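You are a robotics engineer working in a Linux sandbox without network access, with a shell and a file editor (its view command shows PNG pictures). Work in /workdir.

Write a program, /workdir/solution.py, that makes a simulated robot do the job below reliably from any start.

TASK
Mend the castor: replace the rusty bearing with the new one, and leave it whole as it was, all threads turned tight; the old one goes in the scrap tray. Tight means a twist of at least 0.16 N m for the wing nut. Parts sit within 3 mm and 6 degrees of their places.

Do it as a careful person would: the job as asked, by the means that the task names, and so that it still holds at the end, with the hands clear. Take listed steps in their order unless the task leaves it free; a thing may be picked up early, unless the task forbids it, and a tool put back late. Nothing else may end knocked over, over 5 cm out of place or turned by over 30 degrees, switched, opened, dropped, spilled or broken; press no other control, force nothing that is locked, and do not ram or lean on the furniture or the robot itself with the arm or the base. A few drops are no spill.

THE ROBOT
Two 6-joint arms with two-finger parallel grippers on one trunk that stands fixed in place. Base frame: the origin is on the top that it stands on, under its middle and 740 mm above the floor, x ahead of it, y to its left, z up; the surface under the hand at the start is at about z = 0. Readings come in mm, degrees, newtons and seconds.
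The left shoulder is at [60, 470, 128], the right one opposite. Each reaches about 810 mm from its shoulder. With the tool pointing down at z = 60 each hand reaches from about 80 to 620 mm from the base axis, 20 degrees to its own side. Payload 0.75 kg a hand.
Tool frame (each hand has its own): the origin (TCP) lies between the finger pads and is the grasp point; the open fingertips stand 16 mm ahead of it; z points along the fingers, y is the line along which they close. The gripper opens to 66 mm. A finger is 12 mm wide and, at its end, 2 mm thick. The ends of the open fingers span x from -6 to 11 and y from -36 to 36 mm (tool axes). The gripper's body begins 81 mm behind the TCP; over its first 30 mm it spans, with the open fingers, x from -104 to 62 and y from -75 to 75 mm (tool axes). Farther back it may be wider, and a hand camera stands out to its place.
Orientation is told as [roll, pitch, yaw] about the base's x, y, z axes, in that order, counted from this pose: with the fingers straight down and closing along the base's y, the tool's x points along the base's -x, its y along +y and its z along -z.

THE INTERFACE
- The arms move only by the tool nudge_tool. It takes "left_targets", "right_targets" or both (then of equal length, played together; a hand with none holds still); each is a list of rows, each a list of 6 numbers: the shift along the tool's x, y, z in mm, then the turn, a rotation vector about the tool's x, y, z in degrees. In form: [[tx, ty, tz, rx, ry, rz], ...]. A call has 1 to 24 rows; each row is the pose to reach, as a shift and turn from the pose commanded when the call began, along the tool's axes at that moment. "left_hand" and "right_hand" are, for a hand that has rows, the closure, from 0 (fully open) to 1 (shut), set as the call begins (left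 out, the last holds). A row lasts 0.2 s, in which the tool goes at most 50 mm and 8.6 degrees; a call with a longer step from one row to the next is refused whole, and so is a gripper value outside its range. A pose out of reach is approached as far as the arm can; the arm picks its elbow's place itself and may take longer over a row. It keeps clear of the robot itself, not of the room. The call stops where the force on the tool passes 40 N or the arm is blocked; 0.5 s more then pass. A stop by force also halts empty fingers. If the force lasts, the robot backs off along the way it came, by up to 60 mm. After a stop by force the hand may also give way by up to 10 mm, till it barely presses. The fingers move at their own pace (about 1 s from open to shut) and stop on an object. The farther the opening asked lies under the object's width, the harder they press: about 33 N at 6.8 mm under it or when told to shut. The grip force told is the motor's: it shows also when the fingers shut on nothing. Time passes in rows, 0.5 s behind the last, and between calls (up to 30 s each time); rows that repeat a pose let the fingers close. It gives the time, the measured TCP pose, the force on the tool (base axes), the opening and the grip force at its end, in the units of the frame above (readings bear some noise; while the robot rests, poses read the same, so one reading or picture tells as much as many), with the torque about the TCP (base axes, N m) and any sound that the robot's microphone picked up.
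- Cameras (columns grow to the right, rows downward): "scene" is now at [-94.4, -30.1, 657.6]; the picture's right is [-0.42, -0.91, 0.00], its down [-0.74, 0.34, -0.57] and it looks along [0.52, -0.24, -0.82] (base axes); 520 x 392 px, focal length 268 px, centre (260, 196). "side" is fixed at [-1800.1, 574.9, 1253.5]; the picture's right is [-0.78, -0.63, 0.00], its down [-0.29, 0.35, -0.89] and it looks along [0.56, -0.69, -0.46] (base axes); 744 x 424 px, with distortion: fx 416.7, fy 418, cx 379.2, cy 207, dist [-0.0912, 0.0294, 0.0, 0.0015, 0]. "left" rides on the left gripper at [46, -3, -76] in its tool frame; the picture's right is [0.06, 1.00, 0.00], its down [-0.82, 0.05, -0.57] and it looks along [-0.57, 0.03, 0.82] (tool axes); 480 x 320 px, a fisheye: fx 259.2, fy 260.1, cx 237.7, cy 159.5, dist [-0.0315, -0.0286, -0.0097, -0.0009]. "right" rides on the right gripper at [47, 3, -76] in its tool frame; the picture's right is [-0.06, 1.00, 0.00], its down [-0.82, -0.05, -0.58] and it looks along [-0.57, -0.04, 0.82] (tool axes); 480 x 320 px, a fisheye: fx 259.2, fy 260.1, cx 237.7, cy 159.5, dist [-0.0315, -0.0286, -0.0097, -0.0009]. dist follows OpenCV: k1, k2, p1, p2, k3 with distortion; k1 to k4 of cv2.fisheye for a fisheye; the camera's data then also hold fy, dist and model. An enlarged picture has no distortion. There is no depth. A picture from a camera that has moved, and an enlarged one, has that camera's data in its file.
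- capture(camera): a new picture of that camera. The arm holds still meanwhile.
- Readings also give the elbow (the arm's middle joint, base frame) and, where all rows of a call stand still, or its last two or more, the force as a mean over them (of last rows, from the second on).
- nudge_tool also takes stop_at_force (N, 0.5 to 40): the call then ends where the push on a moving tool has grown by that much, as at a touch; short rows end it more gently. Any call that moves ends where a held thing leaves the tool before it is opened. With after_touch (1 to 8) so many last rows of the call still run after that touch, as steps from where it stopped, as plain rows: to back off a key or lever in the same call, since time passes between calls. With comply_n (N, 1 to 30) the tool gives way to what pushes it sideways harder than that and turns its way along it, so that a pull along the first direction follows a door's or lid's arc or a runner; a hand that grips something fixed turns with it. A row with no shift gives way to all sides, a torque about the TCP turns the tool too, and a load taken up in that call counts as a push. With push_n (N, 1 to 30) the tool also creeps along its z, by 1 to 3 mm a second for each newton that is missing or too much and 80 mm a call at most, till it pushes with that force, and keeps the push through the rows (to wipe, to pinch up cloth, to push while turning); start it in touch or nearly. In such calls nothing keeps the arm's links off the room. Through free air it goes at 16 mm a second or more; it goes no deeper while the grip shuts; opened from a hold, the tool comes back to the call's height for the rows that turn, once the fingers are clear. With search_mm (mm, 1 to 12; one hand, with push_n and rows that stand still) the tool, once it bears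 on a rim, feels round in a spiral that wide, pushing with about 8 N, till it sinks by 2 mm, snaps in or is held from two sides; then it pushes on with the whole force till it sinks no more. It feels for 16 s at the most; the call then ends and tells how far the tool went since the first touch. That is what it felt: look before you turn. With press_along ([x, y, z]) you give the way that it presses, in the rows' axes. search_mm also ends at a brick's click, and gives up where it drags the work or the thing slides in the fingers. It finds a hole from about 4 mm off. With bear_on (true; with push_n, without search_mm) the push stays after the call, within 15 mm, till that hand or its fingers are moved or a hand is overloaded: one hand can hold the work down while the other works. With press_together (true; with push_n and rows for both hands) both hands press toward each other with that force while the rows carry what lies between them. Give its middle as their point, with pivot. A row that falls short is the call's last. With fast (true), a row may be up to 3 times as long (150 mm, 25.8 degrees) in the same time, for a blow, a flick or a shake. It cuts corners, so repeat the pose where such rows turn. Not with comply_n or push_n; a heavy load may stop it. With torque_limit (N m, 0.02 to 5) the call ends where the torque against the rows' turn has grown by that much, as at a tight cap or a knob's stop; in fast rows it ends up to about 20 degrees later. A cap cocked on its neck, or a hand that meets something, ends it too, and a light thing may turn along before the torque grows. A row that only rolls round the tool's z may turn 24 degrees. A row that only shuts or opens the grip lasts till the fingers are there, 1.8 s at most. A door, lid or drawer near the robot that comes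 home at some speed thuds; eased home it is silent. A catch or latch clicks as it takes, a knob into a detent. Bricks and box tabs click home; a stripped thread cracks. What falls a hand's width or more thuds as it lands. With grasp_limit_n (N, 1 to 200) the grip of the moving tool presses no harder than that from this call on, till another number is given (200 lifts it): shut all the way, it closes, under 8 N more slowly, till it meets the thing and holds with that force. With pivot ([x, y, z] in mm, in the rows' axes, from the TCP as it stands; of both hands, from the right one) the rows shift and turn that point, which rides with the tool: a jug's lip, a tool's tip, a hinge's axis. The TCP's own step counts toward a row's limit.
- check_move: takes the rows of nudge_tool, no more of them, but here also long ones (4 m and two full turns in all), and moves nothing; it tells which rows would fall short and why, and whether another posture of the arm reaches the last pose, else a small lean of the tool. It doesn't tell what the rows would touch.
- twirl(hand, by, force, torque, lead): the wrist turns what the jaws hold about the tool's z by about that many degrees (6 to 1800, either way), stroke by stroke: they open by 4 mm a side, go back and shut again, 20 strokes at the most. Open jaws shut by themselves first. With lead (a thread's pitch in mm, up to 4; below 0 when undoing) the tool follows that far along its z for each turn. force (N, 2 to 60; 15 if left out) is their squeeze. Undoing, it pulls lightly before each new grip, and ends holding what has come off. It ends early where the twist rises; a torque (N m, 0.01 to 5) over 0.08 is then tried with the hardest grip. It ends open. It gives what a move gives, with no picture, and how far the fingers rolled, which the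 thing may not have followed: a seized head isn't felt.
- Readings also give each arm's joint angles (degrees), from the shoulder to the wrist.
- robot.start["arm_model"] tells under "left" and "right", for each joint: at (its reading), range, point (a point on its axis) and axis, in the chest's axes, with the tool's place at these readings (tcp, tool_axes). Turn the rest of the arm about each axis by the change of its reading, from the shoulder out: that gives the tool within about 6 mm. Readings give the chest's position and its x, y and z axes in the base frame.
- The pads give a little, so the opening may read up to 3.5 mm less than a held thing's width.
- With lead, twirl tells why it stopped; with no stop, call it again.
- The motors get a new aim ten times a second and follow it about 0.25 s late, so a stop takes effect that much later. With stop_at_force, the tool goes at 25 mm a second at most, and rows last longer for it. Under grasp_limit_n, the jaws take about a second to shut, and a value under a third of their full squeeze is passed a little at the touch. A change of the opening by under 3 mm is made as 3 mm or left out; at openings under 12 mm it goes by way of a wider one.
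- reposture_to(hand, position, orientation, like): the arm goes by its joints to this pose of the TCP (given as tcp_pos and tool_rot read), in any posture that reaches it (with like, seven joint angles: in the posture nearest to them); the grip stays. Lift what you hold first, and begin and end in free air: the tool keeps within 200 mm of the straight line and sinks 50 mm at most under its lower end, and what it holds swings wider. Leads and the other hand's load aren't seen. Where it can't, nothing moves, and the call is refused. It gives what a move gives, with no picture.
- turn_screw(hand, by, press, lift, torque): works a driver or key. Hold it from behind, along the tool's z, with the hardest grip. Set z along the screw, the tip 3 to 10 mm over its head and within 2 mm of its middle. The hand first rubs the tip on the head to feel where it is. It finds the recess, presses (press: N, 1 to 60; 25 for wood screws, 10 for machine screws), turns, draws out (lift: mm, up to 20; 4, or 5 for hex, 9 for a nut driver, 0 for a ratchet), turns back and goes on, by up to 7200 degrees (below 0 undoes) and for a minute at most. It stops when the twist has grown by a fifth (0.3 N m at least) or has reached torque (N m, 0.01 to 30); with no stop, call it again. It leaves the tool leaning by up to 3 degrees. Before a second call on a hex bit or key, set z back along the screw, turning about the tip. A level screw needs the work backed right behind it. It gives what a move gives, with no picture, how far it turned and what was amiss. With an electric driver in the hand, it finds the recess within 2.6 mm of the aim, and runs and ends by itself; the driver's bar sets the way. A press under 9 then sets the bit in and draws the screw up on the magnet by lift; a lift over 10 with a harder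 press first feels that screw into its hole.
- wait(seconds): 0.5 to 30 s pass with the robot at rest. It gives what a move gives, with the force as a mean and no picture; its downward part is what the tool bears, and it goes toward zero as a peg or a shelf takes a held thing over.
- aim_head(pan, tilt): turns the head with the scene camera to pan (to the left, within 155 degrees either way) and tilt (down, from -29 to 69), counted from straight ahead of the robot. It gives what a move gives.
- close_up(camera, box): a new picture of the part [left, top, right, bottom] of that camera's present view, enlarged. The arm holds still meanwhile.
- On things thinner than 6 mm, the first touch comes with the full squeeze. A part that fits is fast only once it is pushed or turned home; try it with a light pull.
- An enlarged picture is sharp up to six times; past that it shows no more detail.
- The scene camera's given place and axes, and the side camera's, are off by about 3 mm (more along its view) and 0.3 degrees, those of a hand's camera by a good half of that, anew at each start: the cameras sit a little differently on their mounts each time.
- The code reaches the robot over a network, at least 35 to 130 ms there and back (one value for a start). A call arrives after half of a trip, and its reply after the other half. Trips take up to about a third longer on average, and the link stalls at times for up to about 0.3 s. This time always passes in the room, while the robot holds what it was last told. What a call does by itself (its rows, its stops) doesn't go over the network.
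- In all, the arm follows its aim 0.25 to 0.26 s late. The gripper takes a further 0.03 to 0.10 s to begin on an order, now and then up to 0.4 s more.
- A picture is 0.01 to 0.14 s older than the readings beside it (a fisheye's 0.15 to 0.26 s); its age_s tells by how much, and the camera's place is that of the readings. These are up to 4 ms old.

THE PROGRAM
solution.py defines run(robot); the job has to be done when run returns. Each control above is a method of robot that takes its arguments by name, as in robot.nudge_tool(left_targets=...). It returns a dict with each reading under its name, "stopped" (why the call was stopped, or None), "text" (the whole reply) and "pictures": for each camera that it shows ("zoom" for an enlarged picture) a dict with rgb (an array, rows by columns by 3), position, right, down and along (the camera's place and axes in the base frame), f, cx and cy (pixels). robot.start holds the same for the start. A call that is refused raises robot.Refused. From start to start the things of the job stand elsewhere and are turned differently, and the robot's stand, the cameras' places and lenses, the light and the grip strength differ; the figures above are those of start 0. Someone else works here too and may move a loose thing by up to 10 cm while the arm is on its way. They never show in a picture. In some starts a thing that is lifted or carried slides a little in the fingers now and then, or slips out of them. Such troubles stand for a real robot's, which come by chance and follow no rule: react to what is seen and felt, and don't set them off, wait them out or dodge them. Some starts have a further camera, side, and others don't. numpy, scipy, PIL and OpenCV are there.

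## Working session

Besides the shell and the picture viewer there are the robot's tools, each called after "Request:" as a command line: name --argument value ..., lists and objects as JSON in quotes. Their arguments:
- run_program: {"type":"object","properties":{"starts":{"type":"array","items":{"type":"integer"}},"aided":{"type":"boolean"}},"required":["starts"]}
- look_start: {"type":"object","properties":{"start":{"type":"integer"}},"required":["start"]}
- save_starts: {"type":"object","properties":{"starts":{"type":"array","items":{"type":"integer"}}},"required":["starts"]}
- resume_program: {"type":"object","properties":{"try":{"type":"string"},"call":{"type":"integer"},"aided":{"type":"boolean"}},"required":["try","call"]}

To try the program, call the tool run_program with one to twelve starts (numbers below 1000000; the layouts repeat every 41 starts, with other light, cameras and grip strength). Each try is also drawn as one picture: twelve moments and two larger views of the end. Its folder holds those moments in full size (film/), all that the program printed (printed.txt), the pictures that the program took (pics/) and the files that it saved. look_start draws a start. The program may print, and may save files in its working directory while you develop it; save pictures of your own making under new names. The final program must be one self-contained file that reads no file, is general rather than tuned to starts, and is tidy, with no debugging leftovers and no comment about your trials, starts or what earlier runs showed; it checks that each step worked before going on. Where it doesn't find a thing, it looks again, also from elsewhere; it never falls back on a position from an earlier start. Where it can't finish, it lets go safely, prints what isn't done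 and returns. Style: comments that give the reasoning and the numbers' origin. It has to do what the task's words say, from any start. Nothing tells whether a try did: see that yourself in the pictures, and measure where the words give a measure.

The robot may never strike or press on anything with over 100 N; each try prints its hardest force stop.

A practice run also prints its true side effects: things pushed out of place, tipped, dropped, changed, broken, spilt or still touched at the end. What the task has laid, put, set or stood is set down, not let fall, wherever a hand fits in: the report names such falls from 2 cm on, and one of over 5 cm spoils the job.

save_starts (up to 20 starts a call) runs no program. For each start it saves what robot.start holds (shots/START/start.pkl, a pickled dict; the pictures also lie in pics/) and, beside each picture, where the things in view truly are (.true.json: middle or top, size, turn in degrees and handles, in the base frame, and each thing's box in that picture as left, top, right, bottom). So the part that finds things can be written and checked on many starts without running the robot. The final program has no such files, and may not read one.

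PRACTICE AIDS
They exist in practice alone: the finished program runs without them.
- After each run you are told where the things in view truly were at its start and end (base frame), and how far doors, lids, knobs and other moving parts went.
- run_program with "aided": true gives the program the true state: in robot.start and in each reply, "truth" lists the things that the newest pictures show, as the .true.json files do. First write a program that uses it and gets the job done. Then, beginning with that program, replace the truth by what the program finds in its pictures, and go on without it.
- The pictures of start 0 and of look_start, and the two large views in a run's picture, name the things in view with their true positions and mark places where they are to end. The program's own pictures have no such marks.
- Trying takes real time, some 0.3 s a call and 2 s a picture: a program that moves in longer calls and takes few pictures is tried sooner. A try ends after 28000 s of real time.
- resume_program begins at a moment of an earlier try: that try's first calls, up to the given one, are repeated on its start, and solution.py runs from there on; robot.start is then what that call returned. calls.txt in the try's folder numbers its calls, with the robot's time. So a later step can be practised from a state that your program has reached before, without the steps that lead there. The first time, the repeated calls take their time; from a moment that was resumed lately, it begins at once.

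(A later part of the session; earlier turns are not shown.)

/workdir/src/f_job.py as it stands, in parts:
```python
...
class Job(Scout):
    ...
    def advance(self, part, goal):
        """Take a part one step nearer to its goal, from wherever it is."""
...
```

```bash
cd /workdir; cat > /tmp/sm.sh <<'E'
#!/bin/sh
# sm.sh RUN A B : steps, mishaps and changes of truth
awk -v a=$2 -v b=$3 '{n=substr($1,2)+0} n>=a&&n<=b' /workdir/runs/$1*/notes.txt | sed -E 's/moved \[[^]]*\] //; s/ +/ /g; s/<advance.*//; s/ t [0-9]+ cpu.*//; s/\(the readings.*//' | awk -F'TRUE' '/STEP|MISHAP|DROP/{print substr($0,1,110); next} /TRUE/{split($1,w," "); k=w[5] w[6]; if($2!=l[k]){print w[1],"pic",w[3],w[5],w[6],$2}; l[k]=$2}'
E
chmod +x /tmp/sm.sh; grep -n "DROP" runs/087_start402/notes.txt | tail -1; /tmp/sm.sh 087_start402 640 790 | head -50
```

```text
959:[606] DROP thick washer [ 3.  -0.6  0. ]
[641] pic 136 thick washer  [539.0, -20.0, 5.0] -1.00 145.00 172
[645] !! MISHAP the hand is blocked reach<pick_up
[646] == STEP thick washer lying -> on the castor
[646] !! MISHAP a pose is out of reach travel<pick_up
[647] == STEP thick washer lying -> on the castor
[650] pic 138 thick washer  [559.0, -20.0, 5.0] 0.00 163.00 174
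[650] !! MISHAP the thick washer has moved spot_lying<pick_up
[650] == STEP thick washer lying -> on the castor
[657] !! MISHAP the hand is blocked reach<pick_up
[658] == STEP thick washer lying -> on the castor
[661] pic 141 thick washer  [560.0, -11.0, 5.0] 0.00 162.00 174
[662] !! MISHAP the hand is blocked reach<pick_up
[663] == STEP thick washer lying -> on the castor
[665] pic 142 thick washer  [560.0, -13.0, 5.0] 0.00 164.00 174
[666] !! MISHAP the hand is blocked reach<pick_up
[667] == STEP thick washer lying -> on the castor
[669] pic 143 thick washer  [561.0, -7.0, 3.0] 0.00 169.00 180
[670] !! MISHAP stopped in row 6 (left hand): the force on the tool passed its limit at 40 N 
[671] == STEP thick washer lying -> on the castor
[674] !! MISHAP the hand is blocked reach<pick_up
[674] == STEP thick washer lying -> on the castor
[677] !! MISHAP stopped in row 7 (left hand): the force on the tool passed its limit at 46 N 
[677] == STEP thick washer lying -> on the castor
[690] == STEP thick washer held -> on the castor
[693] pic 148 thick washer  [218.0, 43.0, 80.0] 75.00 117.00 177
[700] pic 149 thick washer  [213.0, 43.0, 4.0] 0.00 117.00 178
[700] == STEP thick washer lying -> on the castor
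[717] == STEP thick washer held -> on the castor
[720] pic 152 thick washer  [359.0, -39.0, 248.0] 244.00 95.00 178
[725] pic 153 thick washer  [349.0, -29.0, 221.0] 217.00 95.00 179
[729] pic 154 thick washer  [350.0, -29.0, 208.0] 196.00 95.00 159
[729] !! MISHAP the thick washer has turned in the fingers check_grip<thread_on<put_on
[731] pic 155 thick washer  [349.0, -30.0, 222.0] 210.00 95.00 159
[731] pic 155 steel sleeve  [349.0, -29.0, 172.0] 157.00 -44.00 0
[732] == STEP thick washer held -> on the castor
[735] pic 156 thick washer  [218.0, -74.0, 72.0] 68.00 74.00 179
[747] pic 159 thick washer  [219.0, -72.0, 5.0] 2.00 74.00 179
[747] == STEP thick washer lying -> on the castor
[757] == STEP thick washer held -> on the castor
[760] pic 162 thick washer  [363.0, -36.0, 248.0] 244.00 57.00 179
[763] pic 163 thick washer  [350.0, -30.0, 220.0] 217.00 57.00 179
[770] pic 164 thick washer  [350.0, -30.0, 190.0] 187.00 57.00 180
[770] == STEP wing nut lying -> on the castor
[773] pic 165 wing nut  [139.0, -11.0, 12.0] 0.00 81.00 0
[783] == STEP wing nut held -> on the castor
[786] pic 167 wing nut  [351.0, -27.0, 254.0] 238.00 59.00 8
```

```bash
cd /workdir; /tmp/sm.sh 087_start373 190 345 | head -48
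```

```text
[192] pic 31 red bumper  [400.0, 70.0, 168.0] 157.00 -90.00 0
[204] pic 33 red bumper  [399.0, 71.0, 181.0] 169.00 -90.00 0
[204] pic 33 dust cover  [400.0, 70.0, 151.0] 145.00 -90.00 0
[205] == STEP red bumper held -> aside
[208] pic 34 red bumper  [426.0, 211.0, 85.0] 73.00 -76.00 2
[214] pic 35 red bumper  [427.0, 211.0, 11.0] 0.00 -76.00 0
[214] == STEP steel sleeve stem -> aside
[217] pic 36 steel sleeve  [400.0, 70.0, 172.0] 157.00 -91.00 0
[229] == STEP steel sleeve held -> aside
[232] pic 38 steel sleeve  [248.0, 182.0, 90.0] 75.00 -98.00 3
[236] !! MISHAP the place to set it down has changed check_ground<set_down
[236] == STEP steel sleeve held -> aside
[238] pic 41 steel sleeve  [209.0, 154.0, 88.0] 73.00 -106.00 2
[242] !! MISHAP the place to set it down has changed check_ground<set_down
[242] == STEP steel sleeve held -> aside
[244] pic 44 steel sleeve  [355.0, 290.0, 92.0] 77.00 -72.00 1
[248] !! MISHAP the place to set it down has changed check_ground<set_down
[248] == STEP steel sleeve held -> aside
[250] pic 47 steel sleeve  [177.0, 47.0, 83.0] 68.00 -115.00 2
[254] !! MISHAP the place to set it down has changed check_ground<set_down
[254] == STEP steel sleeve held -> aside
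[256] pic 50 steel sleeve  [171.0, 126.0, 80.0] 64.00 -112.00 2
[263] pic 51 steel sleeve  [173.0, 120.0, 15.0] 0.00 -113.00 0
[263] == STEP dust cover stem -> aside
[266] !! MISHAP the dust cover isn't on the stem gauge<grip_on_stem
[268] == STEP dust cover lost -> aside
[269] !! MISHAP the dust cover isn't on the stem gauge<find_again
[270] == STEP dust cover lost -> aside
[274] pic 56 dust cover  [174.0, 22.0, 6.0] 0.00 -105.00 0
[274] == STEP top race stem -> aside
[277] pic 57 top race  [400.0, 71.0, 141.0] 137.00 -90.00 0
[288] pic 59 top race  [399.0, 71.0, 152.0] 147.00 -91.00 1
[288] pic 59 rusty bearing  [400.0, 70.0, 133.0] 128.00 -90.00 0
[289] == STEP top race held -> aside
[294] pic 60 top race  [405.0, 70.0, 222.0] 218.00 -91.00 0
[299] pic 61 top race  [403.0, 71.0, 218.0] 213.00 -91.00 1
[299] DROP top race [4.4 0.6 0. ]
[300] !! MISHAP test drop slip
[302] == STEP top race lost -> aside
[303] !! MISHAP the top race isn't on the stem gauge<find_again
[304] == STEP top race lost -> aside
[310] pic 66 top race  [531.0, 101.0, 4.0] 0.00 -92.00 0
[310] == STEP rusty bearing stem -> in the scrap tray
[333] == STEP rusty bearing held -> in the scrap tray
[336] pic 69 rusty bearing  [399.0, 73.0, 218.0] 211.00 -140.00 4
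[341] pic 70 rusty bearing  [396.0, 71.0, 220.0] 215.00 -140.00 0
```

```bash
cd /workdir; ls; wc -l src/*.py; grep -n "fit_perched" -r src; diff -r src dev/src_bak12 && echo same
```

```text
dev
mont.py
pics
runs
shots
solution.py
src
start0
t1.py
   384 src/a_core.py
   111 src/b_parts.py
   355 src/c_arm.py
   180 src/d_room.py
   308 src/e_find.py
   865 src/f_job.py
  2203 total
src/f_job.py:350:    def fit_perched(self, view, part):
src/f_job.py:372:            aslant = self.fit_perched(view, part)
same
```

```bash
cd /workdir; sed -n 1,460p src/f_job.py
```

```text
# ---------------------------------------------------------------------------------------------
# The job
# ---------------------------------------------------------------------------------------------

class Job(Scout):
    ASIDE, SCRAP, CASTOR = "aside", "in the scrap tray", "on the castor"
    HOVER = 60  # the height from which the hand looks at what lies on the table
    TIGHT = 0.32  # N m: twice what is asked, since the wrist's friction blurs the reading by half of that

    def __init__(self, robot):
        super().__init__(robot)
        self.tight = True  # whether the wing nut is
        self.perched = False  # whether the part that was last seen on the stem hangs aslant on its tip
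        self.searches = 0  # how many times in a row a lost part has been looked for in vain
        self.reviewed = False  # whether the finished work has been looked over
        self.failed = []  # poses over the table in which a part could not be taken or put down
        self.aims = {}  # for parts that have missed the stem, how far to aim off next time
        self.steps = ([(part, self.ASIDE) for part in KEPT[::-1]] + [(OLD, self.SCRAP)]
                      + [(part, self.CASTOR) for part in [NEW] + KEPT])

    # ----- On the table -----

    def stance(self, arm, part, poses, width, least):
        """Of poses (cost, p, R), the cheapest in which the hand has room to come down and close, with an opening."""
        room = self.room
        columns, best = room.columns(without=part), (np.inf, None)
        poses = [(cost + 15 * sum(norm(rotvec(R.T @ tried)) < 25 for tried in self.failures(p)), p, R)
                 for cost, p, R in poses]
        for cost, p, R in sorted(poses, key=lambda pose: pose[0]):
            if cost > best[0] or arm.slack(p + self.HOVER * UP, R) < 15:
                continue
            for gap, price in ((OPEN, 0), (min(width + 7, OPEN), 1)) if width else ((0, 0),):
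                if (p + Fingers(gap).hull()[:, :3] @ R.T)[:, 2].min() < room.floor(p + R @ TIP) - 3:
                    continue
                spare = room.clearance(p, R, gap, columns)
                if spare > least:
                    coming = [room.clearance(p + rise * UP, R, gap, columns) for rise in (20, 40, self.HOVER)]
                    closing = [room.clearance(p, R, less, columns) for less in np.arange(width, gap, 6)]
                    spare = min(spare, *coming, *closing)
                total = cost + price + max(12 - spare, 0) ** 2 / 15
                if spare > least and total < best[0]:
                    q, high = (arm.joints_for(p + rise * UP, R) for rise in (0, self.HOVER + 10))
                    # Where the wrist is straight, the slightest turn makes the forearm spin.
                    if (q is not None and high is not None
                            and min(abs(q[4]), abs(high[4])) > 8 and abs(q - high).max() < 25
                            and room.arm_clearance(arm, q, gap, columns) > least - 20 * bool(arm.part)):
                        best = total, (p, R, gap)
        return best[1]

    def failures(self, place):
        """The hand's attitudes in the tries that went wrong over this place."""
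        return [R for p, R in self.failed if norm((p - place) * FLAT) < 35]

    @staticmethod
    def oddness(arm, place, heading):
        return abs(wrap(heading - arm.heading(place))) / 25

    def least_lean(self, height=THREAD_END + NUT.hold):
        """As upright as the fitter can be at this height on the stem; at full stretch it would jerk."""
        arm, place = self.fitter, self.room.castor + (height + TIP[2]) * UP
        return next((lean for lean in np.arange(0, 10, 0.5)
                     if arm.slack(place, tool_axes(arm.heading(place), lean)) > 20), 10)

    def grips(self, arm, part, place, axes):
        """The poses in which the hand can take a part that stands upright, each with a cost."""
        headings, leans = arm.heading(place) + np.arange(-105, 106, 7.5), (self.LEAN, 22, 29, 36)
        if part.winged:
            headings, leans = bearing_of(axes[:, 0]) + np.array([0, 180]), self.least_lean() + np.arange(0, 25, 8)
        for heading, lean in itertools.product(headings, leans):
            R = tool_axes(heading, lean)
            yield (self.oddness(arm, place, heading) + (lean - leans[0]) / 7,
                   place + max(part.hold, 2.5) * UP - R @ TIP, R)

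    def righting_grips(self, arm, part, place, axes):
        """The same for a part that has tipped over. The fingers close along the axis that it has tipped
        about, and lean so that leaning the other way stands it up: the table allows -45 to 50 degrees."""
        headings = bearing_of(axes[:, 2]) + np.array([0, 180])
        if not tipped(-axes):
            headings = np.arange(0, 360, 20)
        for heading, lean in itertools.product(headings, range(-44, 37, 5)):
            R = tool_axes(heading, lean)
            upright = bearing_of(-(axes[:, 2] @ R)[[2, 0]])
            tip = place + axes @ part.waist + 3 * R[:, 2]  # a little past the widest point
            tip[2] = max(tip[2], self.room.floor(tip) + 1 + 5.5 * abs(R[2, 0]))
            yield (self.oddness(arm, place, heading) / 2 + abs(lean - self.LEAN) / 30
                   + max(upright - 45, -40 - upright, 0) / 2, tip - R @ TIP, R)

    def end_grips(self, arm, part, place, axes):
        """The same for the nut on its side, whose wings give no hold: a finger on each end of its hub."""
        axis = axes[:, 2]
        hub, down = place + part.span(axes, axis) / 2 * axis, unit(axis[2] * axis - UP)
        for side, angle in itertools.product((1, -1), range(-40, 41, 10)):
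            along = rot(*angle * axis) @ down
            R = np.c_[np.cross(side * axis, along), side * axis, along]
            # Square to the wings there is the most room. The tips go to the bore's middle, as the table allows.
            yield (self.oddness(arm, place, bearing_of(-R[:, 0])) / 2 + 10 * abs(along @ axes[:, 0]),
                   hub + (2 if down[2] < -0.9 else -1) * along - R @ TIP, R)

    def grasp_for(self, arm, part, place, axes, least):
        """How the arm can get hold of a part: a pose, an opening, and what to do there. Or None."""
        grips = self.righting_grips if tipped(axes) else self.grips
        if part.winged:
            if tilt_of(axes[:, 2]) > 145:
                return None  # it stands on its wings, and a drag will topple it
            grips = self.end_grips if tilt_of(axes[:, 2]) > 45 else self.grips
        poses = list(grips(arm, part, place, axes))
        stance = self.stance(arm, part, poses, part.span(axes, poses[0][2][:, 1]), least)
        return stance and (*stance, self.lift)

    def drag_for(self, arm, part, place, axes, least):
        """The same for dragging it out of a tight place, with the shut fingertips on its middle."""
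        top = (place + axes @ part.middle) * FLAT + (place + part.corners @ axes.T)[:, 2].max() * UP
        poses = []
        for heading, lean in itertools.product(arm.heading(place) + np.arange(-105, 106, 15), range(-30, 41, 10)):
            R = tool_axes(heading, lean)
            poses.append((self.oddness(arm, place, heading) + abs(lean - 10) / 10, top - R @ TIP, R))
        stance = self.stance(arm, part, poses, 0, least)
        return stance and (*stance, self.drag)

    def pick_up(self, part, arms):
        """With the first of these arms that can; or only move it so that it can be picked up next time."""
        room = self.room
        place, axes = room.lying[part]
        planners = [self.grasp_for, self.drag_for][::-1 if len(self.failures(place)) % 3 == 2 else 1]
        # Where it is tight, the margins may be eaten into: the soft arm comes to no harm by a touch.
        arm, plan = next(((arm, plan) for least, planner, arm in itertools.product((1, -4), planners, arms)
                          if (plan := planner(arm, part, place, axes, least))), (None, None))
        if not arm:
            del room.lying[part]
            raise Mishap(f"no hand can get at the {part.name}")
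        p, R, gap, action = plan
        self.failed.append((p, R))
        self.use(arm)
        self.travel(arm, p + self.HOVER * UP, R)
        self.spot_lying(arm, part)
        rise = room.column_of(part).top + 9 - (p + R @ TIP)[2]
        arm.reach(p + rise * UP, R, 2, 2, rest=1)
        view = arm.look()
        fit = find_pose(view, part.shape, *room.lying[part], 2, [1, 1, 4], part.middle)
        if fit.quality < Fit.FAIR:
            del room.lying[part]
            raise Mishap(f"the {part.name} isn't under the hand")
        arm.correct(view, fit, place, axes[2])
        # Follow the part's turn about the vertical, as far as its shape tells one.
        planned, axes = axes, levelled(fit.R, axes[2])
        if part.winged or tipped(axes) and tipped(-axes):
            telling = 0 if part.winged else 2
            turn = rot(z=wrap(bearing_of(axes[:, telling]) - bearing_of(planned[:, telling]), 180))
            p, R = place + turn @ (p - place), turn @ R
        if gap < OPEN:
            arm.open(gap)
        arm.reach(p + rise * UP, R, 1.2, 3)
        if abs(R[2, 1]) > 0.2:  # the lower finger has to get under the part
            arm.reach(p - 20 * R[:, 2], R, 1.5, 3)
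        arm.reach(p, R, 1.0, 3)
        action(arm, part, place, axes)

    def lift(self, arm, part, place, axes):
        arm.take(part, place, axes)
        del self.room.lying[part], self.failed[-1]
        arm.rise(self.HOVER)

    def drag(self, arm, part, place, axes):
        """Hook the fingertips into the bore, and go the way that ends with the most room round the part."""
        room, (p, R), middle = self.room, arm.pose(), place + axes @ part.middle
        columns, worth = room.columns(without=part), {}
        for angle, length in itertools.product(range(0, 360, 15), (25, 45, 70)):
            steps = np.outer(np.linspace(0, length, 6), toward(angle))
            spare, hand = room.spare(middle + steps, part), [room.clearance(p + step, R, 0, columns) for step in steps]
            if (spare.min() > min(spare[0], part.radius) - 2 and min(hand) > min(hand[0], 2) - 2
                    and arm.joints_for(p + steps[-1] + self.HOVER * UP, R) is not None):
                # The castor is tall enough to be in the way of the gripper's body, too.
                from_castor = norm(middle + steps[-1] - room.castor)
                worth[angle, length] = min(spare[-1], 60) + min(from_castor, 170) / 2 - length / 10
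        if not worth:
            raise Mishap(f"the {part.name} is hemmed in")
        angle, length = max(worth, key=worth.get)
        arm.press(3, rows=5)
        down = (-UP @ arm.read_pose()[1]).tolist()
        arm.line(arm.pose()[0] + length * toward(angle), speed=30, push_n=3, press_along=down)
        self.leave_lying(arm, part, middle + (arm.pose()[0] - p) * FLAT, axes)

    def leave_lying(self, arm, part, middle, axes):
        """Take the hand up from a part that should now lie so, and see how it does."""
        arm.rise(self.HOVER, rest=2)
        arm.open()
        self.room.lying[part] = self.room.resting(part, middle, axes), axes
        self.spot_lying(arm, part, own=True)

    def spot_lying(self, arm, part, own=False):
        """Find a part below the hand, and correct the arm by it. If the hand has only just put it
        there (`own`), it is rather the part's place that isn't known exactly."""
        room, view = self.room, arm.look()
        place, axes = room.lying.pop(part)
        fit, up = find_pose(view, part.shape, place, axes, 4, [2, 2, 6], part.middle), axes[2]
        if fit.quality < Fit.GOOD or not self.looks_like(view, part, fit):
            chart = Chart(view, place - 70, place + 70, room.floor(place) + part.height / 2, cell=1.5)
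            found = (self.identify(view, part, spot) for spot in chart.spots(part, ~chart.seen)[:2])
            fit, up = next(filter(None, found), (None, None))
        if not fit or tilt_of(fit.R @ up) > 12:
            raise Mishap(f"the {part.name} isn't where it lay")
        seen = levelled(fit.R, up)
        # The readings are less than 20 mm off: any more, and it is the part that has moved.
        moved = norm((fit.p - place) * FLAT) > 20 or norm(seen[:, 2] - axes[:, 2]) > 0.35
        if own or moved:
            place = room.resting(part, fit.p + fit.R @ part.middle, seen)
        if abs(fit.p[2] - place[2]) > 15:
            raise Mishap(f"the {part.name} isn't where it lay")
        arm.correct(view, fit, place, up)
        room.lying[part] = place, seen
        if moved and (not own or tipped(seen)):
            raise Mishap(f"the {part.name} has moved")

    def landing(self, arm, place, heading, short=0):
        """The pose in which the held part touches down on a place, so many degrees short of upright."""
        lean = arm.load_lean()
        R = tool_axes(heading, lean - np.sign(lean) * short) if short else arm.pose_for_load(place, heading)[1]
        if arm.load_side():
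            # Sideways, the gripper's rail clears the table up to 48 degrees; from 39 on, the nut settles on its foot.
            R = tool_axes(heading, 48, 90 * arm.load_side())
        p = self.room.resting(arm.part, place, R @ arm.grasp[1]) - R @ arm.grasp[0]
        # The fingertips may reach lower than the part.
        return p + max(self.room.floor(place) + 1 - (p + R @ TIP)[2], 0) * UP, R

    def way_down(self, arm, place, short=0, least=1.0):
        """The heading in which the arm can set down what it holds at this place, or None."""
        headings = arm.heading(place) + np.arange(-45, 46, 7.5)
        poses = [(self.oddness(arm, place, heading), *self.landing(arm, place, heading, short)) for heading in headings]
        stance = self.stance(arm, arm.part, poses, arm.gap(), least)
        return stance and next(heading for heading, pose in zip(headings, poses) if pose[2] is stance[1])

    def free_spot(self, arm, taker):
        """A place on the bare mat where the arm can put its part down and the taker can pick it up."""
        room, part = self.room, arm.part
        spots = np.array(list(itertools.product(range(80, 480, 15), range(-420, 421, 15), [0])), float)
        columns = room.columns() + room.grounds()
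        spare = np.minimum(room.to_clutter(spots), np.min([column.distance(spots) for column in columns], 0))
        # Comfortably within reach, near the castor, and with room for open fingers all round.
        reaches = [norm((spots - a.chain.shoulder) * FLAT, axis=1) for a in (arm, taker)]
        cost = (sum(np.maximum(abs(reach - 400) - 60, 0) for reach in reaches)
                + 0.3 * norm(spots - room.castor, axis=1) + 6 * np.maximum(70 - spare, 0))
        if NEW in room.lying:
            cost += 2 * np.maximum(130 - norm(spots - room.lying[NEW][0], axis=1), 0)
        cost += 200 * np.array([len(self.failures(spot)) for spot in spots])
        cost[spare < part.radius + 14] = np.inf
        # If the hand can't lean far enough to stand a part up, the nut settles by itself from 38 degrees,
        # and the flat cover from 74. Failing that, the part is laid down for a better grip.
        lean = arm.load_lean()
        shorts = [short for short in (0, 10, 20, 30, 38, 74, *part.rests) if -46 < lean - np.sign(lean) * short < 67]
        for short, (least, count) in itertools.product(shorts, ((10, 60), (2, 300))):
            for spot in spots[np.argsort(cost)[:min(count, np.isfinite(cost).sum())]]:
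                if self.way_down(arm, spot, short, least) is None:
                    continue
                if taker is arm or arm.askew or self.grasp_for(taker, part, spot, rot(z=taker.heading(spot)), least):
                    return spot, short
        raise Impasse(f"there is no free place for the {part.name}")

    def set_down(self, arm, place, short=0):
        part, heading = arm.part, self.way_down(arm, place, short)
        p, R = self.landing(arm, place, heading, short)
        self.failed.append((p, R))
        self.use(arm)
        self.travel(arm, p + (self.HOVER + 10) * UP, R)
        self.check_ground(arm, place)
        p, R = self.landing(arm, place, heading, short)
        # The last centimetre is felt for.
        arm.reach(p + 11 * UP, R, 3, 2)
        arm.sink(3, p[2] + 4)
        if arm.pose()[0][2] > p[2] + 15:
            raise Mishap(f"something is in the way under the {part.name}")
        self.failed.pop()
        at, axes = arm.load()
        arm.open(min(arm.gap() + 14, OPEN))
        if not arm.askew:
            return self.leave_lying(arm, part, at, levelled(axes))
        arm.line(arm.pose()[0] - 40 * arm.pose()[1][:, 2] * FLAT + 4 * UP, speed=40)  # a finger may be under it
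        arm.rise(self.HOVER, rest=2)
        arm.open()
        return self.take_stock()  # how it has settled can't be seen from a hand that leans so far

    def check_ground(self, arm, place):
        """Someone may have moved the tray, or have put something on the free place."""
        room = self.room
        if room.in_tray(place):
            view = arm.look(None)
            fit = find_pose(view, Shape([TRAY]), *room.tray, 6, [2, 2, 3], 14 * UP)
            chart = Chart(view, fit.p - 35, fit.p + 35)
            # The floor's sheen makes it paler than the walls, but it stays far redder than the mat.
            on_floor = (chart.colour[chart.seen][:, 0] > 0.4).mean() > 0.9
            if fit.quality > Fit.FAIR and norm((fit.p - room.tray[0]) * FLAT) < 22 and on_floor:
                return arm.correct(view, fit, room.tray[0])
        else:
            view = arm.look()
            chart = Chart(view, place - 50, place + 50)
            # A held part that can't be made out would itself pass for an obstacle: then only the touch can tell.
            if not (view.load_seen and chart.patches(~chart.mat & chart.within(arm.part.radius + 10, place), 120)):
                return None
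        self.take_stock()
        raise Mishap("the place to set it down has changed")

    # ----- On the stem -----

    def gate_pose(self):
        arm, castor = self.fitter, self.room.castor
        R = tool_axes(arm.heading(castor), self.LEAN)
        return castor + (self.GATE + 3) * UP - R @ TIP, R

    def go_over_stem(self, p, R):
        arm = self.fitter
        self.use(arm)
        if norm((arm.tip() - self.room.castor) * FLAT) > 15:
            self.travel(arm, p, R)
        arm.recall(p, R)
        arm.reach(p, R, 5, 2, rest=1)

    def sight(self, play=2.0, doubtful=None, view=None):
        """Correct the fitter's pose by a look at the castor, leaving out a part whose place is in doubt."""
        arm, room = self.fitter, self.room
        view = view or arm.look()
        blockers = list(view.blockers)
        for part in {doubtful, NUT} & room.stack.keys():
            view.block(part.shape, room.castor + room.stack[part], rot(z=room.wings))
        # A look down the stem tells least about the height, above all past a part in the fingers.
        play, turn = play * np.array([[1, 1, 0.05 if arm.part else 0.4], [0.4, 0.4, 0]])
        fit = find_pose(view, room.stem_shape(doubtful), room.castor, LEVEL, play, turn, 160 * UP)
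        view.blockers = blockers
        if fit.quality < Fit.FAIR:
            raise Mishap("the castor doesn't look as it should")
        arm.correct(view, fit, room.castor)
        return view

    @staticmethod
    def hides_castor(part, at):
        """Whether a ring at this place leaves too little of the castor in sight to correct the arm by."""
        return at[2] > max(part.seat + 25, 175) and part.radius > 20

    def fit_on_stem(self, view, part, places, spins=(0,), unsure=False):
        """The best fit of a part near any of these places, with the rest of the stack in the way."""
        room, blockers = self.room, list(view.blockers)
        view.block(room.stem_shape(without=part), room.castor, LEVEL)
        if part.winged:  # the thread centres the nut
            play, turn = (1.5 if unsure else [0.4, 0.4, 1.5]), [0.2, 0.2, 10]
        else:  # the rings have play, and may sit cocked where they have stuck
            play, turn = [1, 1, 1.5], np.multiply([1, 1, 0], 6 if unsure else 0.5)
        fits = [Fit(view, part.shape, room.castor + at, rot(z=room.wings + spin),
                    3 if self.hides_castor(part, at) else play, turn, part.middle) for at in places for spin in spins]
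        view.blockers = blockers
        return max(fits, key=lambda fit: fit.quality * (fit.p[2] > part.seat - 3))

    def fit_perched(self, view, part):
        """The best fit of a ring that has dropped onto the stem's tip, where it can hang at up to 60 degrees."""
        middle = self.room.castor + (STEM_TOP - 2) * UP
        attitudes = (rot(z=yaw) @ rot(x=tilt) for tilt in (30, 55) for yaw in range(0, 360, 45))
        return max((Fit(view, part.shape, middle - axes @ part.middle, axes, 2, [10, 10, 0], part.middle)
                    for axes in attitudes), key=lambda fit: fit.quality)

    def gauge(self, part, play=2.0, spins=(0,), lost=False):
        """See just how a part sits on the stem; if it isn't as expected, look all along the stem."""
        room, view = self.room, self.fitter.look()
        clear = 0.58 if part.winged else Fit.GOOD  # the nut mirrors the mat all over, and never shows all its edges
        if not self.hides_castor(part, room.stack[part]):
            with contextlib.suppress(Mishap):
                self.sight(play, part, view)
        expected = room.stack.pop(part) * UP
        fit = self.fit_on_stem(view, part, [expected], spins, unsure=not part.winged and expected[2] > part.seat + 3)
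        if fit.quality < clear:
            heights = np.arange(part.seat, STEM_TOP - 3, 4)
            fit = self.fit_on_stem(view, part, [expected, *np.outer(heights, UP)],
                                   range(0, 180, 30) if part.winged else spins, unsure=True)
        self.perched = False
        if not part.winged and (lost or fit.quality < clear or fit.p[2] > STEM_TOP - 15):
            aslant = self.fit_perched(view, part)
            if aslant.quality > max(fit.quality, clear) + 0.05 and tilt_of(aslant.R[:, 2]) > 20:
                fit, self.perched = aslant, True
        # The ring below could pass for a lost one, so that needs a clear case.
        if fit.quality < (clear if lost else Fit.FAIR) or not self.looks_like(view, part, fit):
            raise Mishap(f"the {part.name} isn't on the stem")
        at = room.stack[part] = fit.p - room.castor
        if part.winged:
            # How far the wings have turned tells the nut's height more finely than its outline does.
            turned = wrap(bearing_of(fit.R[:, 0]) - room.wings, 180)
            room.wings += turned
            reckoned = expected[2] + turned / 360 * PITCH
            if abs(at[2] - reckoned) < 3:
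                at[2] = 0.75 * reckoned + 0.25 * at[2]
        elif at[2] < part.seat + 2:
            # The bores leave a ring 1.2 mm of play; what seems more is the camera's error.
            at[:] = at * min(1, 1.2 / norm(at[:2])) * FLAT + part.seat * UP
            self.sight(1.0, view=view)
        elif self.hides_castor(part, at):
            at -= (at + fit.R @ part.middle) * FLAT
            self.fitter.correct(view, fit, room.castor + at, fit.R[2])
        return fit

    def seated(self, part):
        return part in self.room.stack and self.room.stack[part][2] < part.seat + 2

    def grip_on_stem(self, part):
        arm, room = self.fitter, self.room
        self.go_over_stem(*self.gate_pose())
        cocked = self.gauge(part, play=3.0).R
        place, heading = room.castor + room.stack[part], arm.heading(room.castor)
        R = tool_axes(heading, self.LEAN)
        tip = place + part.hold * UP
        if self.perched:
            # Only at the ends of its level diameter can it be gripped without tipping it off.
            spin = wrap(heading - bearing_of(cocked[:, 2]), 180)
            arm.roll(spin)
            R = tool_axes(heading, self.LEAN, spin)
            tip = place + cocked @ part.waist + (3 + part.radius * abs(R[2, 1])) * R[:, 2]
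        elif part in (OLD, NEW):
            # A bearing is a tight fit, and the fingers hold that only 14 mm or more behind their tips.
            # These find room between the fork's legs, and the lean takes the gripper's body past the stem.
            R = tool_axes(heading + wrap(bearing_of(room.axes[:, 1]) - heading, 180), 28)
            tip = place + part.middle + 17 * R[:, 2]
            self.move_on_stem(place[2] + part.height + 12 - arm.tip()[2], wrap(bearing_of(-R[:, 0]) - heading))
        over = tip * FLAT + (place[2] + part.height + 8) * UP
        arm.reach(over - R @ TIP, R, 2, 2, rest=1)
        if self.seated(part) and part not in (OLD, NEW):
            self.sight()
        else:
            self.sight_ring(part, LEVEL if self.seated(part) else cocked)
        arm.reach(over - R @ TIP, R, 1.2, 3)
        arm.reach(tip - R @ TIP, R, 1.0, 4)
        arm.take(part, place, cocked if self.perched else LEVEL)
        del room.stack[part]

    def sight_ring(self, part, axes):
        """Like sight, by one ring alone: from close by, little else of the castor shows its outline."""
        arm, room = self.fitter, self.room
        view, place = arm.look(), room.castor + room.stack[part]
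        view.block(room.stem_shape(without=part), room.castor, LEVEL)
        fit = find_pose(view, part.shape, place, axes, 3, [1, 1, 0], part.middle)
        if fit.quality < Fit.FAIR:
            raise Mishap(f"the {part.name} isn't under the hand")
        arm.correct(view, fit, place, axes[2])

    def move_on_stem(self, rise, turn):
        """Move the fingertips along the stem and round it, in short enough pieces that they keep to it."""
        arm = self.fitter
        pieces = int(abs(turn) / 25) + 1
        for _ in range(pieces):
            R = rot(z=turn / pieces) @ arm.pose()[1]
            arm.line(arm.tip() + rise / pieces * UP - R @ TIP, R, 60)

    def draw_off(self):
        """Lift the held part off the stem; one that sticks is pulled, but no harder than it needs."""
        arm = self.fitter
        before = arm.load()[0][2]
        if before < STEM_TOP and arm.part is not NUT:
            # The arm gives about a millimetre to the newton, so this pulls with 16 N at the most.
            arm.rise(16, speed=40)
            if arm.load()[0][2] - before > 10 and arm.part not in (OLD, NEW):
                self.shed()
            elif not self.force_along(UP, 14, lambda: STEM_TOP + 1 - arm.load()[0][2]):
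                arm.relax()
                raise Mishap(f"the {arm.part.name} won't come off")
        if arm.part is NUT:
            # The upright hand is near the end of its reach here, so it leans again once the nut is clear.
            arm.rise(max(STEM_TOP + 3 - arm.load()[0][2], 0))
```

```bash
cd /workdir; sed -n 460,865p src/f_job.py
```

```text
            arm.rise(max(STEM_TOP + 3 - arm.load()[0][2], 0))
            p, R = self.gate_pose()
            arm.line(p - 12 * UP, R)
        else:
            arm.rise(self.GATE - 6 - arm.load()[0][2])

    def force_along(self, way, force, left, most=30):
        """Press that way with a force that grows whenever the hand sticks, till no distance is `left`."""
        for _ in range(24):
            before = left()
            if before < 0:
                return True
            # Through free air the hand creeps by 3 mm a row or more: don't overshoot by much.
            self.fitter.press(force, int(np.clip(before / 3, 6, 14)), way)
            if before - left() < min(8, before / 2):
                if force == most and before - left() < 1:
                    break
                force = min(force + 6, most)
        return left() < 0

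    def shed(self):
        """The ring that the held part lay on may cling to it. Rocking them on the stem parts the two."""
        arm, room = self.fitter, self.room
        for below in [part for part in room.stack if abs(part.seat + part.height - arm.part.seat) < 1]:
            for attempt in range(11):
                view, hanging = arm.look(), arm.load()[0] - room.castor - below.height * UP
                lying = self.fit_on_stem(view, below, [room.stack[below]]).quality
                if lying > min(Fit.GOOD, self.fit_on_stem(view, below, [hanging]).quality + 0.15):
                    break
                if attempt == 10:
                    raise Mishap(f"the {below.name} clings to the {arm.part.name}")
                # Higher up the stem they can be tilted more, but the ring isn't to slide down far.
                if attempt > 1 and hanging[2] < below.seat + 32:
                    arm.rise(10, speed=40)
                angle, R = min(10 + 2 * attempt, 16) * LEVEL[attempt % 2], arm.pose()[1]
                arm.nudge([[0, 0, 0, *angle * share] for share in (-0.5, -1, -1, -0.5, 0, 0.5, 1, 1, 0.5, 0, 0)],
                          pivot=TIP.tolist())
                # Tilting toward upright can be out of reach: that comes last, since the call then ends there.
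                if norm(rotvec(R @ arm.pose()[1].T)) > 4:
                    arm.line(arm.tip() - R @ TIP, R)

    def poise(self, place, heading):
        """Bring the held part's foot to a place over the stem, as closely as the camera can tell."""
        arm = self.fitter
        for _ in range(4):
            arm.reach(*arm.pose_for_load(place, heading), 0.6, 4, rest=1)
            self.sight(1.5, view=self.check_grip())
            miss = arm.load()[0] - place
            if norm(miss * FLAT) < 0.9 and abs(miss[2]) < 3:
                return
        if norm(miss * FLAT) > 2:
            raise Mishap(f"the {arm.part.name} can't be lined up")

    def check_grip(self):
        """A picture from the fitter, which has to show that the held part still sits square in the fingers."""
        arm = self.fitter
        view = next((view for _ in range(2) if (view := arm.look()).load_seen), None)
        arm.askew |= view is None
        if arm.askew:
            raise Mishap(f"the {arm.part.name} has turned in the fingers")
        return view

    def thread_on(self, top, aim, heading):
        """Lead the held part's bore over something whose top is at this height and offset."""
        arm, part = self.fitter, self.fitter.part
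        tight = part is NEW
        for _ in range(3):
            place = self.room.castor + aim * FLAT + self.aims.get(part, 0)
            self.poise(place + (top + 6) * UP, heading)
            # If it misses, this is how far the soft arm is bent: some 10 N.
            arm.line(*arm.pose_for_load(place + (top - 10) * UP, heading), speed=20)
            # The bores have hardly a millimetre's play, and catch on the first turn of the thread.
            # If the arm has strayed by more than its chamfer, though, a push would only tip the part.
            if arm.load()[0][2] > top - 5.5 and norm((arm.load()[0] - place) * FLAT) < 2.6:
                arm.press(14 if tight else 6, rows=2, search_mm=4)
                arm.relax()
                try:
                    view = self.check_grip()
                finally:
                    # If the push has tipped the part, the stem is under the side that rose: 1 mm more that way.
                    axis = arm.load()[1][:, 2]
                    if tilt_of(axis) > 12:
                        self.aims[part] = -unit(axis * FLAT)
                with contextlib.suppress(Mishap):  # a wide part that has sunk far hides the castor
                    self.sight(view=view)
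            at, axes = arm.load()
            entered = at[2] < top - 4.5 or tight and at[2] < top and norm((at - place) * FLAT) < 1.5
            if entered and tilt_of(axes[:, 2]) < 12:
                return
            self.draw_off()
        raise Mishap(f"the {part.name} doesn't go on")

    def put_on(self):
        arm, room = self.fitter, self.room
        part, heading = arm.part, arm.heading(room.castor)
        p, R = self.gate_pose() if part is NUT else arm.pose_for_load(room.castor + self.GATE * UP, heading)
        self.go_over_stem(p, R)
        self.sight(3.0, view=self.check_grip())
        self.thread_on(STEM_TOP, np.zeros(3), heading)
        if part is NUT:
            arm.press(3, rows=5)
            arm.relax()
            self.check_grip()  # instead of going on, it may have pivoted in the fingers
            at, axes = arm.load()
            if at[2] > STEM_TOP - 3.5 or tilt_of(axes[:, 2]) > 13:
                raise Mishap("the wing nut doesn't go on")
            room.wings, self.tight = bearing_of(axes[:, 0]), False
            return self.let_go(THREAD_END, part)
        if part is BUMPER:
            self.thread_on(SLEEVE.seat + SLEEVE.height, room.stack[SLEEVE], heading)
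        # The grip passes on some 15 N at the most; what sticks harder is pressed home afterwards.
        self.force_along(-UP, 4, lambda: arm.load()[0][2] - part.seat - 2.5, most=16)
        arm.press(3, rows=6)
        arm.relax()
        if arm.load()[0][2] > STEM_TOP - 12:
            self.check_grip()  # so near the top, the stem doesn't keep it from tipping
        return self.let_go(max(arm.load()[0][2], part.seat), part)

    def press_home(self, part):
        """Press a part that sticks down to its seat, with a fingertip on its top on each side of the stem."""
        arm, room = self.fitter, self.room
        heading, top = arm.heading(room.castor), room.stack[part][2] + part.height
        if norm((arm.tip() - room.castor) * FLAT) > 15:
            self.go_over_stem(*self.gate_pose())
            self.gauge(part, play=3.0)
            return
        lean = self.least_lean(top + 8)
        R, heel = tool_axes(heading, lean), TIP + [min(lean, 4), 0, 0]  # leaning, the tips bear with one corner
        over = room.castor + (top + 8) * UP - R @ heel
        arm.reach(over, R, 2, 2, rest=1)
        # A cocked ring is pressed toward its high side: by 3 mm at the 12 degrees that its bore allows.
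        arm.reach(over - 15 * self.gauge(part).R[:, 2] * FLAT, R, [1.2, 1.2, 5], 4)
        arm.open(part.solids[0].outline[:, 0].min() + part.radius)
        # Asked to go on past the seat, this ends with the hardest push, which leaves no gap under the part.
        self.force_along(-UP, 8, lambda: arm.tip()[2] - part.seat - part.height + 8, most=28)
        arm.relax()
        height = max(arm.tip()[2] - part.height, part.seat)
        arm.rise(12)
        self.let_go(height, part)
        if not self.seated(part) and room.stack[part][2] + part.height > top - 2:
            # It is jammed rather than tight: off with it, and on again.
            self.grip_on_stem(part)
            self.draw_off()

    def let_go(self, height, part):
        arm = self.fitter
        self.room.stack[part] = height * UP
        arm.open()
        if not part.winged:
            arm.rise(min(30, self.GATE - arm.tip()[2]), rest=2)
        self.gauge(part)

    # ----- The wing nut -----

    def nut_pose(self, spin):
        room = self.room
        R = tool_axes(self.fitter.heading(room.castor), self.least_lean(), spin)
        # On the tool's axis, about which the wrist rolls, the hub would be too near the fingertips' edge.
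        return room.castor + room.stack[NUT] + NUT.hold * UP - R @ (TIP * [0.5, 1, 1]), R

    def spin(self):
        """How far the wrist is rolled, clockwise from above."""
        arm = self.fitter
        return wrap(arm.heading(self.room.castor) - bearing_of(-arm.pose()[1][:, 0]))

    def approach_nut(self):
        """Come down with the open fingers on both sides of the nut, which they clear at any roll."""
        arm = self.fitter
        if norm(arm.pose()[0] - self.nut_pose(0)[0]) > 12:
            self.go_over_stem(*self.gate_pose())
            self.gauge(NUT, play=3.0)
            arm.reach(*self.nut_pose(0), 2, 3, rest=1)
            self.gauge(NUT)

    def square_spin(self, sense, least):
        """The roll at which the fingers close square to the wings, counted in that sense, from `least` on."""
        return (sense * (self.fitter.heading(self.room.castor) - self.room.wings) - least) % 180 + least

    def grip_nut(self, spin):
        """Grip the hub between the wings. It is high enough for the fingers to be 3 mm up or down."""
        arm, room = self.fitter, self.room
        arm.roll(spin - self.spin())
        arm.reach(*self.nut_pose(spin), [2, 2, 3], 5, rest=1)
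        arm.take(NUT, room.castor + room.stack[NUT], rot(z=room.wings))

    def leave_nut(self, sense, spin):
        """Let go of the nut, which was gripped at that roll of the wrist, and see where it has got to."""
        arm, room = self.fitter, self.room
        turned = self.spin() - spin
        arm.open()
        room.wings -= turned
        room.stack[NUT] = room.stack[NUT] - turned / 360 * PITCH * UP
        arm.roll(-sense * 88 - self.spin())
        self.gauge(NUT, spins=sense * np.array([0, 25, 50]))  # the fingers may slip till they bear on the wings

    def stroke(self, sense, **options):
        """Turn the nut by up to half a turn, clockwise for a sense of 1.

        On a tight nut the fingers slip by 40 degrees till they bear on the wings, and 25 more build up
        the twist. To have that within the wrist's 110 degrees, the hub may be gripped ahead of square.
        """
        start = max(self.square_spin(sense, -135), -110)
        self.grip_nut(sense * start)
        stopped = self.turn_nut(sense * max(88 - start, 65), **options)
        self.leave_nut(sense, sense * start)
        return stopped

    def turn_nut(self, angle, pace=22.5, **options):
        arm, calls = self.fitter, int(abs(angle) / pace / 24) + 1
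        return any(arm.roll(angle / calls, -angle / calls / 360 * PITCH, pace, **options) for _ in range(calls))

    def pull_nut(self):
        """Turn the wings into line with the hand, and try whether a light pull takes the nut off."""
        arm, room = self.fitter, self.room
        spin = self.square_spin(1, -75)
        self.grip_nut(spin)
        arm.roll(-spin)
        before = arm.tip()[2]
        arm.press(8, rows=4, way=UP)
        if arm.tip()[2] > before + 7:
            del room.stack[NUT]
            return True
        arm.relax()
        self.leave_nut(-1, spin)
        return False

    def unscrew(self):
        self.approach_nut()
        self.tight = False
        for _ in range(22):
            if self.room.stack[NUT][2] > THREAD_END - PITCH / 2 and self.pull_nut():
                return self.draw_off()
            self.stroke(-1)
        raise Mishap("the wing nut doesn't come off")

    def tighten(self):
        """Tight is where the twist stops the wrist twice running, and the nut is seen to have stayed put."""
        room, stopped = self.room, False
        self.approach_nut()
        for _ in range(28):
            before, wings = stopped, room.wings
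            # The wrist follows a quarter of a second late: go slowly where the nut may seat.
            near = room.stack[NUT][2] < NUT.seat + 1.5
            stopped = self.stroke(1, pace=4 if near else 22.5, torque_limit=self.TIGHT)
            if before and stopped and abs(room.wings - wings) < 12:
                if not self.seated(NUT):
                    self.stroke(-1)
                    raise Mishap("the wing nut binds before it is down")
                self.tight = True
                return
        raise Mishap("the wing nut doesn't get tight")

    # ----- The order of things -----

    def holder(self, part):
        return next((arm for arm in self.arms if arm.part is part), None)

    def is_done(self, part, goal):
        room = self.room
        if goal == self.CASTOR:
            return self.seated(part) and (self.tight or part is not NUT)
        return part in room.lying and room.in_tray(room.lying[part][0]) == (goal == self.SCRAP)

    def advance(self, part, goal):
        """Take a part one step nearer to its goal, from wherever it is."""
        room, arm = self.room, self.holder(part)
        if goal == self.SCRAP and not room.tray:
            self.take_stock()
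            if not room.tray:
                raise Mishap("the scrap tray can't be seen")
        elif part in room.stack and part is NUT and goal == self.CASTOR:
            self.tighten()
        elif part in room.stack and part is NUT:
            self.unscrew()
        elif part in room.stack and goal == self.CASTOR and not self.perched:
            self.press_home(part)
        elif part in room.stack:
            self.grip_on_stem(part)
            self.draw_off()
        elif part in room.lying:
            end = room.tray[0] if goal == self.SCRAP else room.castor
            self.pick_up(part, sorted(self.arms, key=lambda a: norm(a.chain.shoulder - end)))
        elif not arm:
            self.find_again(part)
        elif goal == self.CASTOR and arm is self.fitter and not arm.askew:
            self.put_on()
        elif goal == self.SCRAP and self.way_down(arm, room.tray[0]) is not None:
            self.set_down(arm, room.tray[0])
        else:
            other = next(a for a in self.arms if a is not arm)
            self.set_down(arm, *self.free_spot(arm, other if goal == self.SCRAP else self.fitter))

    def find_again(self, part):
        """Look where the fitter is, if that is at the stem; then over the table; and then at the stem."""
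        self.searches += 1
        if self.searches > 5:
            raise Impasse(f"the {part.name} is nowhere to be seen")
        if norm((self.fitter.tip() - self.room.castor) * FLAT) > 20:
            self.take_stock()
        if part in self.loose_parts():
            self.go_over_stem(*self.gate_pose())
            self.room.stack[part] = part.seat * UP
            try:
                self.gauge(part, play=3.0, lost=True)
            except Mishap:
                self.room.stack.pop(part, None)
                self.go_home(self.fitter)
                raise
        self.searches = 0

    def withdraw(self):
        """After a mishap: open empty hands, and lift them straight out of wherever they are."""
        for arm in self.arms:
            if arm.part in self.room.stack or not arm.part and arm.gap() < OPEN - 3:
                arm.open()
            if self.room.castor is not None and norm((arm.tip() - self.room.castor) * FLAT) < 20:
                if arm.part:
                    self.draw_off()
                else:
                    arm.roll(-self.spin())
                    arm.line(*self.gate_pose())
            elif arm.tip()[2] < self.HOVER - 10:
                arm.rise(self.HOVER - arm.tip()[2])

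    def persist(self, done, step, what):
        """Take steps till it is done. Even by way of the other hand, that needs no more than five."""
        trouble, mishaps = None, 0
        for _ in range(40):
            try:
                if trouble:
                    self.withdraw()
                if done():
                    return
                trouble = None
                step()
            except Mishap as mishap:
                print(f"{what}: {mishap}")
                trouble, mishaps = mishap, mishaps + 1
                if mishaps == 14:
                    break
        raise Impasse(f"{what}: {trouble or 'it gets no further'}")

    def begin(self):
        self.take_stock()
        if self.loose_parts() or not self.room.tray:
            raise Mishap("the new bearing or the scrap tray can't be seen")
        self.meet_castor()

    def work(self):
        while self.steps:
            part, goal = self.steps[0]
            self.persist(lambda: self.is_done(part, goal), lambda: self.advance(part, goal),
                         f"Putting the {part.name} {goal}")
            del self.steps[0]

    def review(self):
        """A last look, with the hands clear: someone may have moved the scrap or its tray meanwhile."""
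        self.withdraw()
        room, view = self.room, next(self.head_views())
        self.find_tray(view)
        if OLD in room.lying:
            place, axes = last = room.lying.pop(OLD)
            middle = place + axes @ OLD.middle
            if self.identify(self.close_up(view, middle, 60), OLD, middle) or not self.search_view(view, OLD):
                room.lying[OLD] = last  # it is still there, or hidden from the head
        self.reviewed = True

    def mend(self):
        self.persist(lambda: self.room.tray and self.fitter.errors and not self.loose_parts(), self.begin,
                     "Looking round")
        for _ in range(3):
            self.work()
            self.reviewed = False
            self.persist(lambda: self.reviewed, self.review, "Looking the work over")
            if self.is_done(OLD, self.SCRAP):
                return
            self.steps = [(OLD, self.SCRAP)]
        raise Impasse("the rusty bearing doesn't stay in the tray")

    def give_up(self):
        """Put down whatever the hands hold, on a free place if that can be done, and take them away."""
        for attempt, arm in itertools.product(range(4), self.arms):
                if arm.part and attempt == 3:
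                    arm.sink(50)  # at 10 mm a call, that is enough from any height
                    arm.open()
                self.withdraw()
                if arm.part:
                    self.set_down(arm, *self.free_spot(arm, arm))
                self.go_home(arm)

    def carry_out(self):
        try:
            self.mend()
            print("The castor is mended, and the rusty bearing lies in the scrap tray.")
        except Exception as reason:  # an Impasse, or anything unforeseen: the hands have to be made safe alike
            print(f"Giving up: {reason}.")
            for part, goal in self.steps:
                print(f"Not done: putting the {part.name} {goal}")
            if not self.tight:
                print("Not done: tightening the wing nut")
            self.give_up()


def run(robot):
    Job(robot).carry_out()
```

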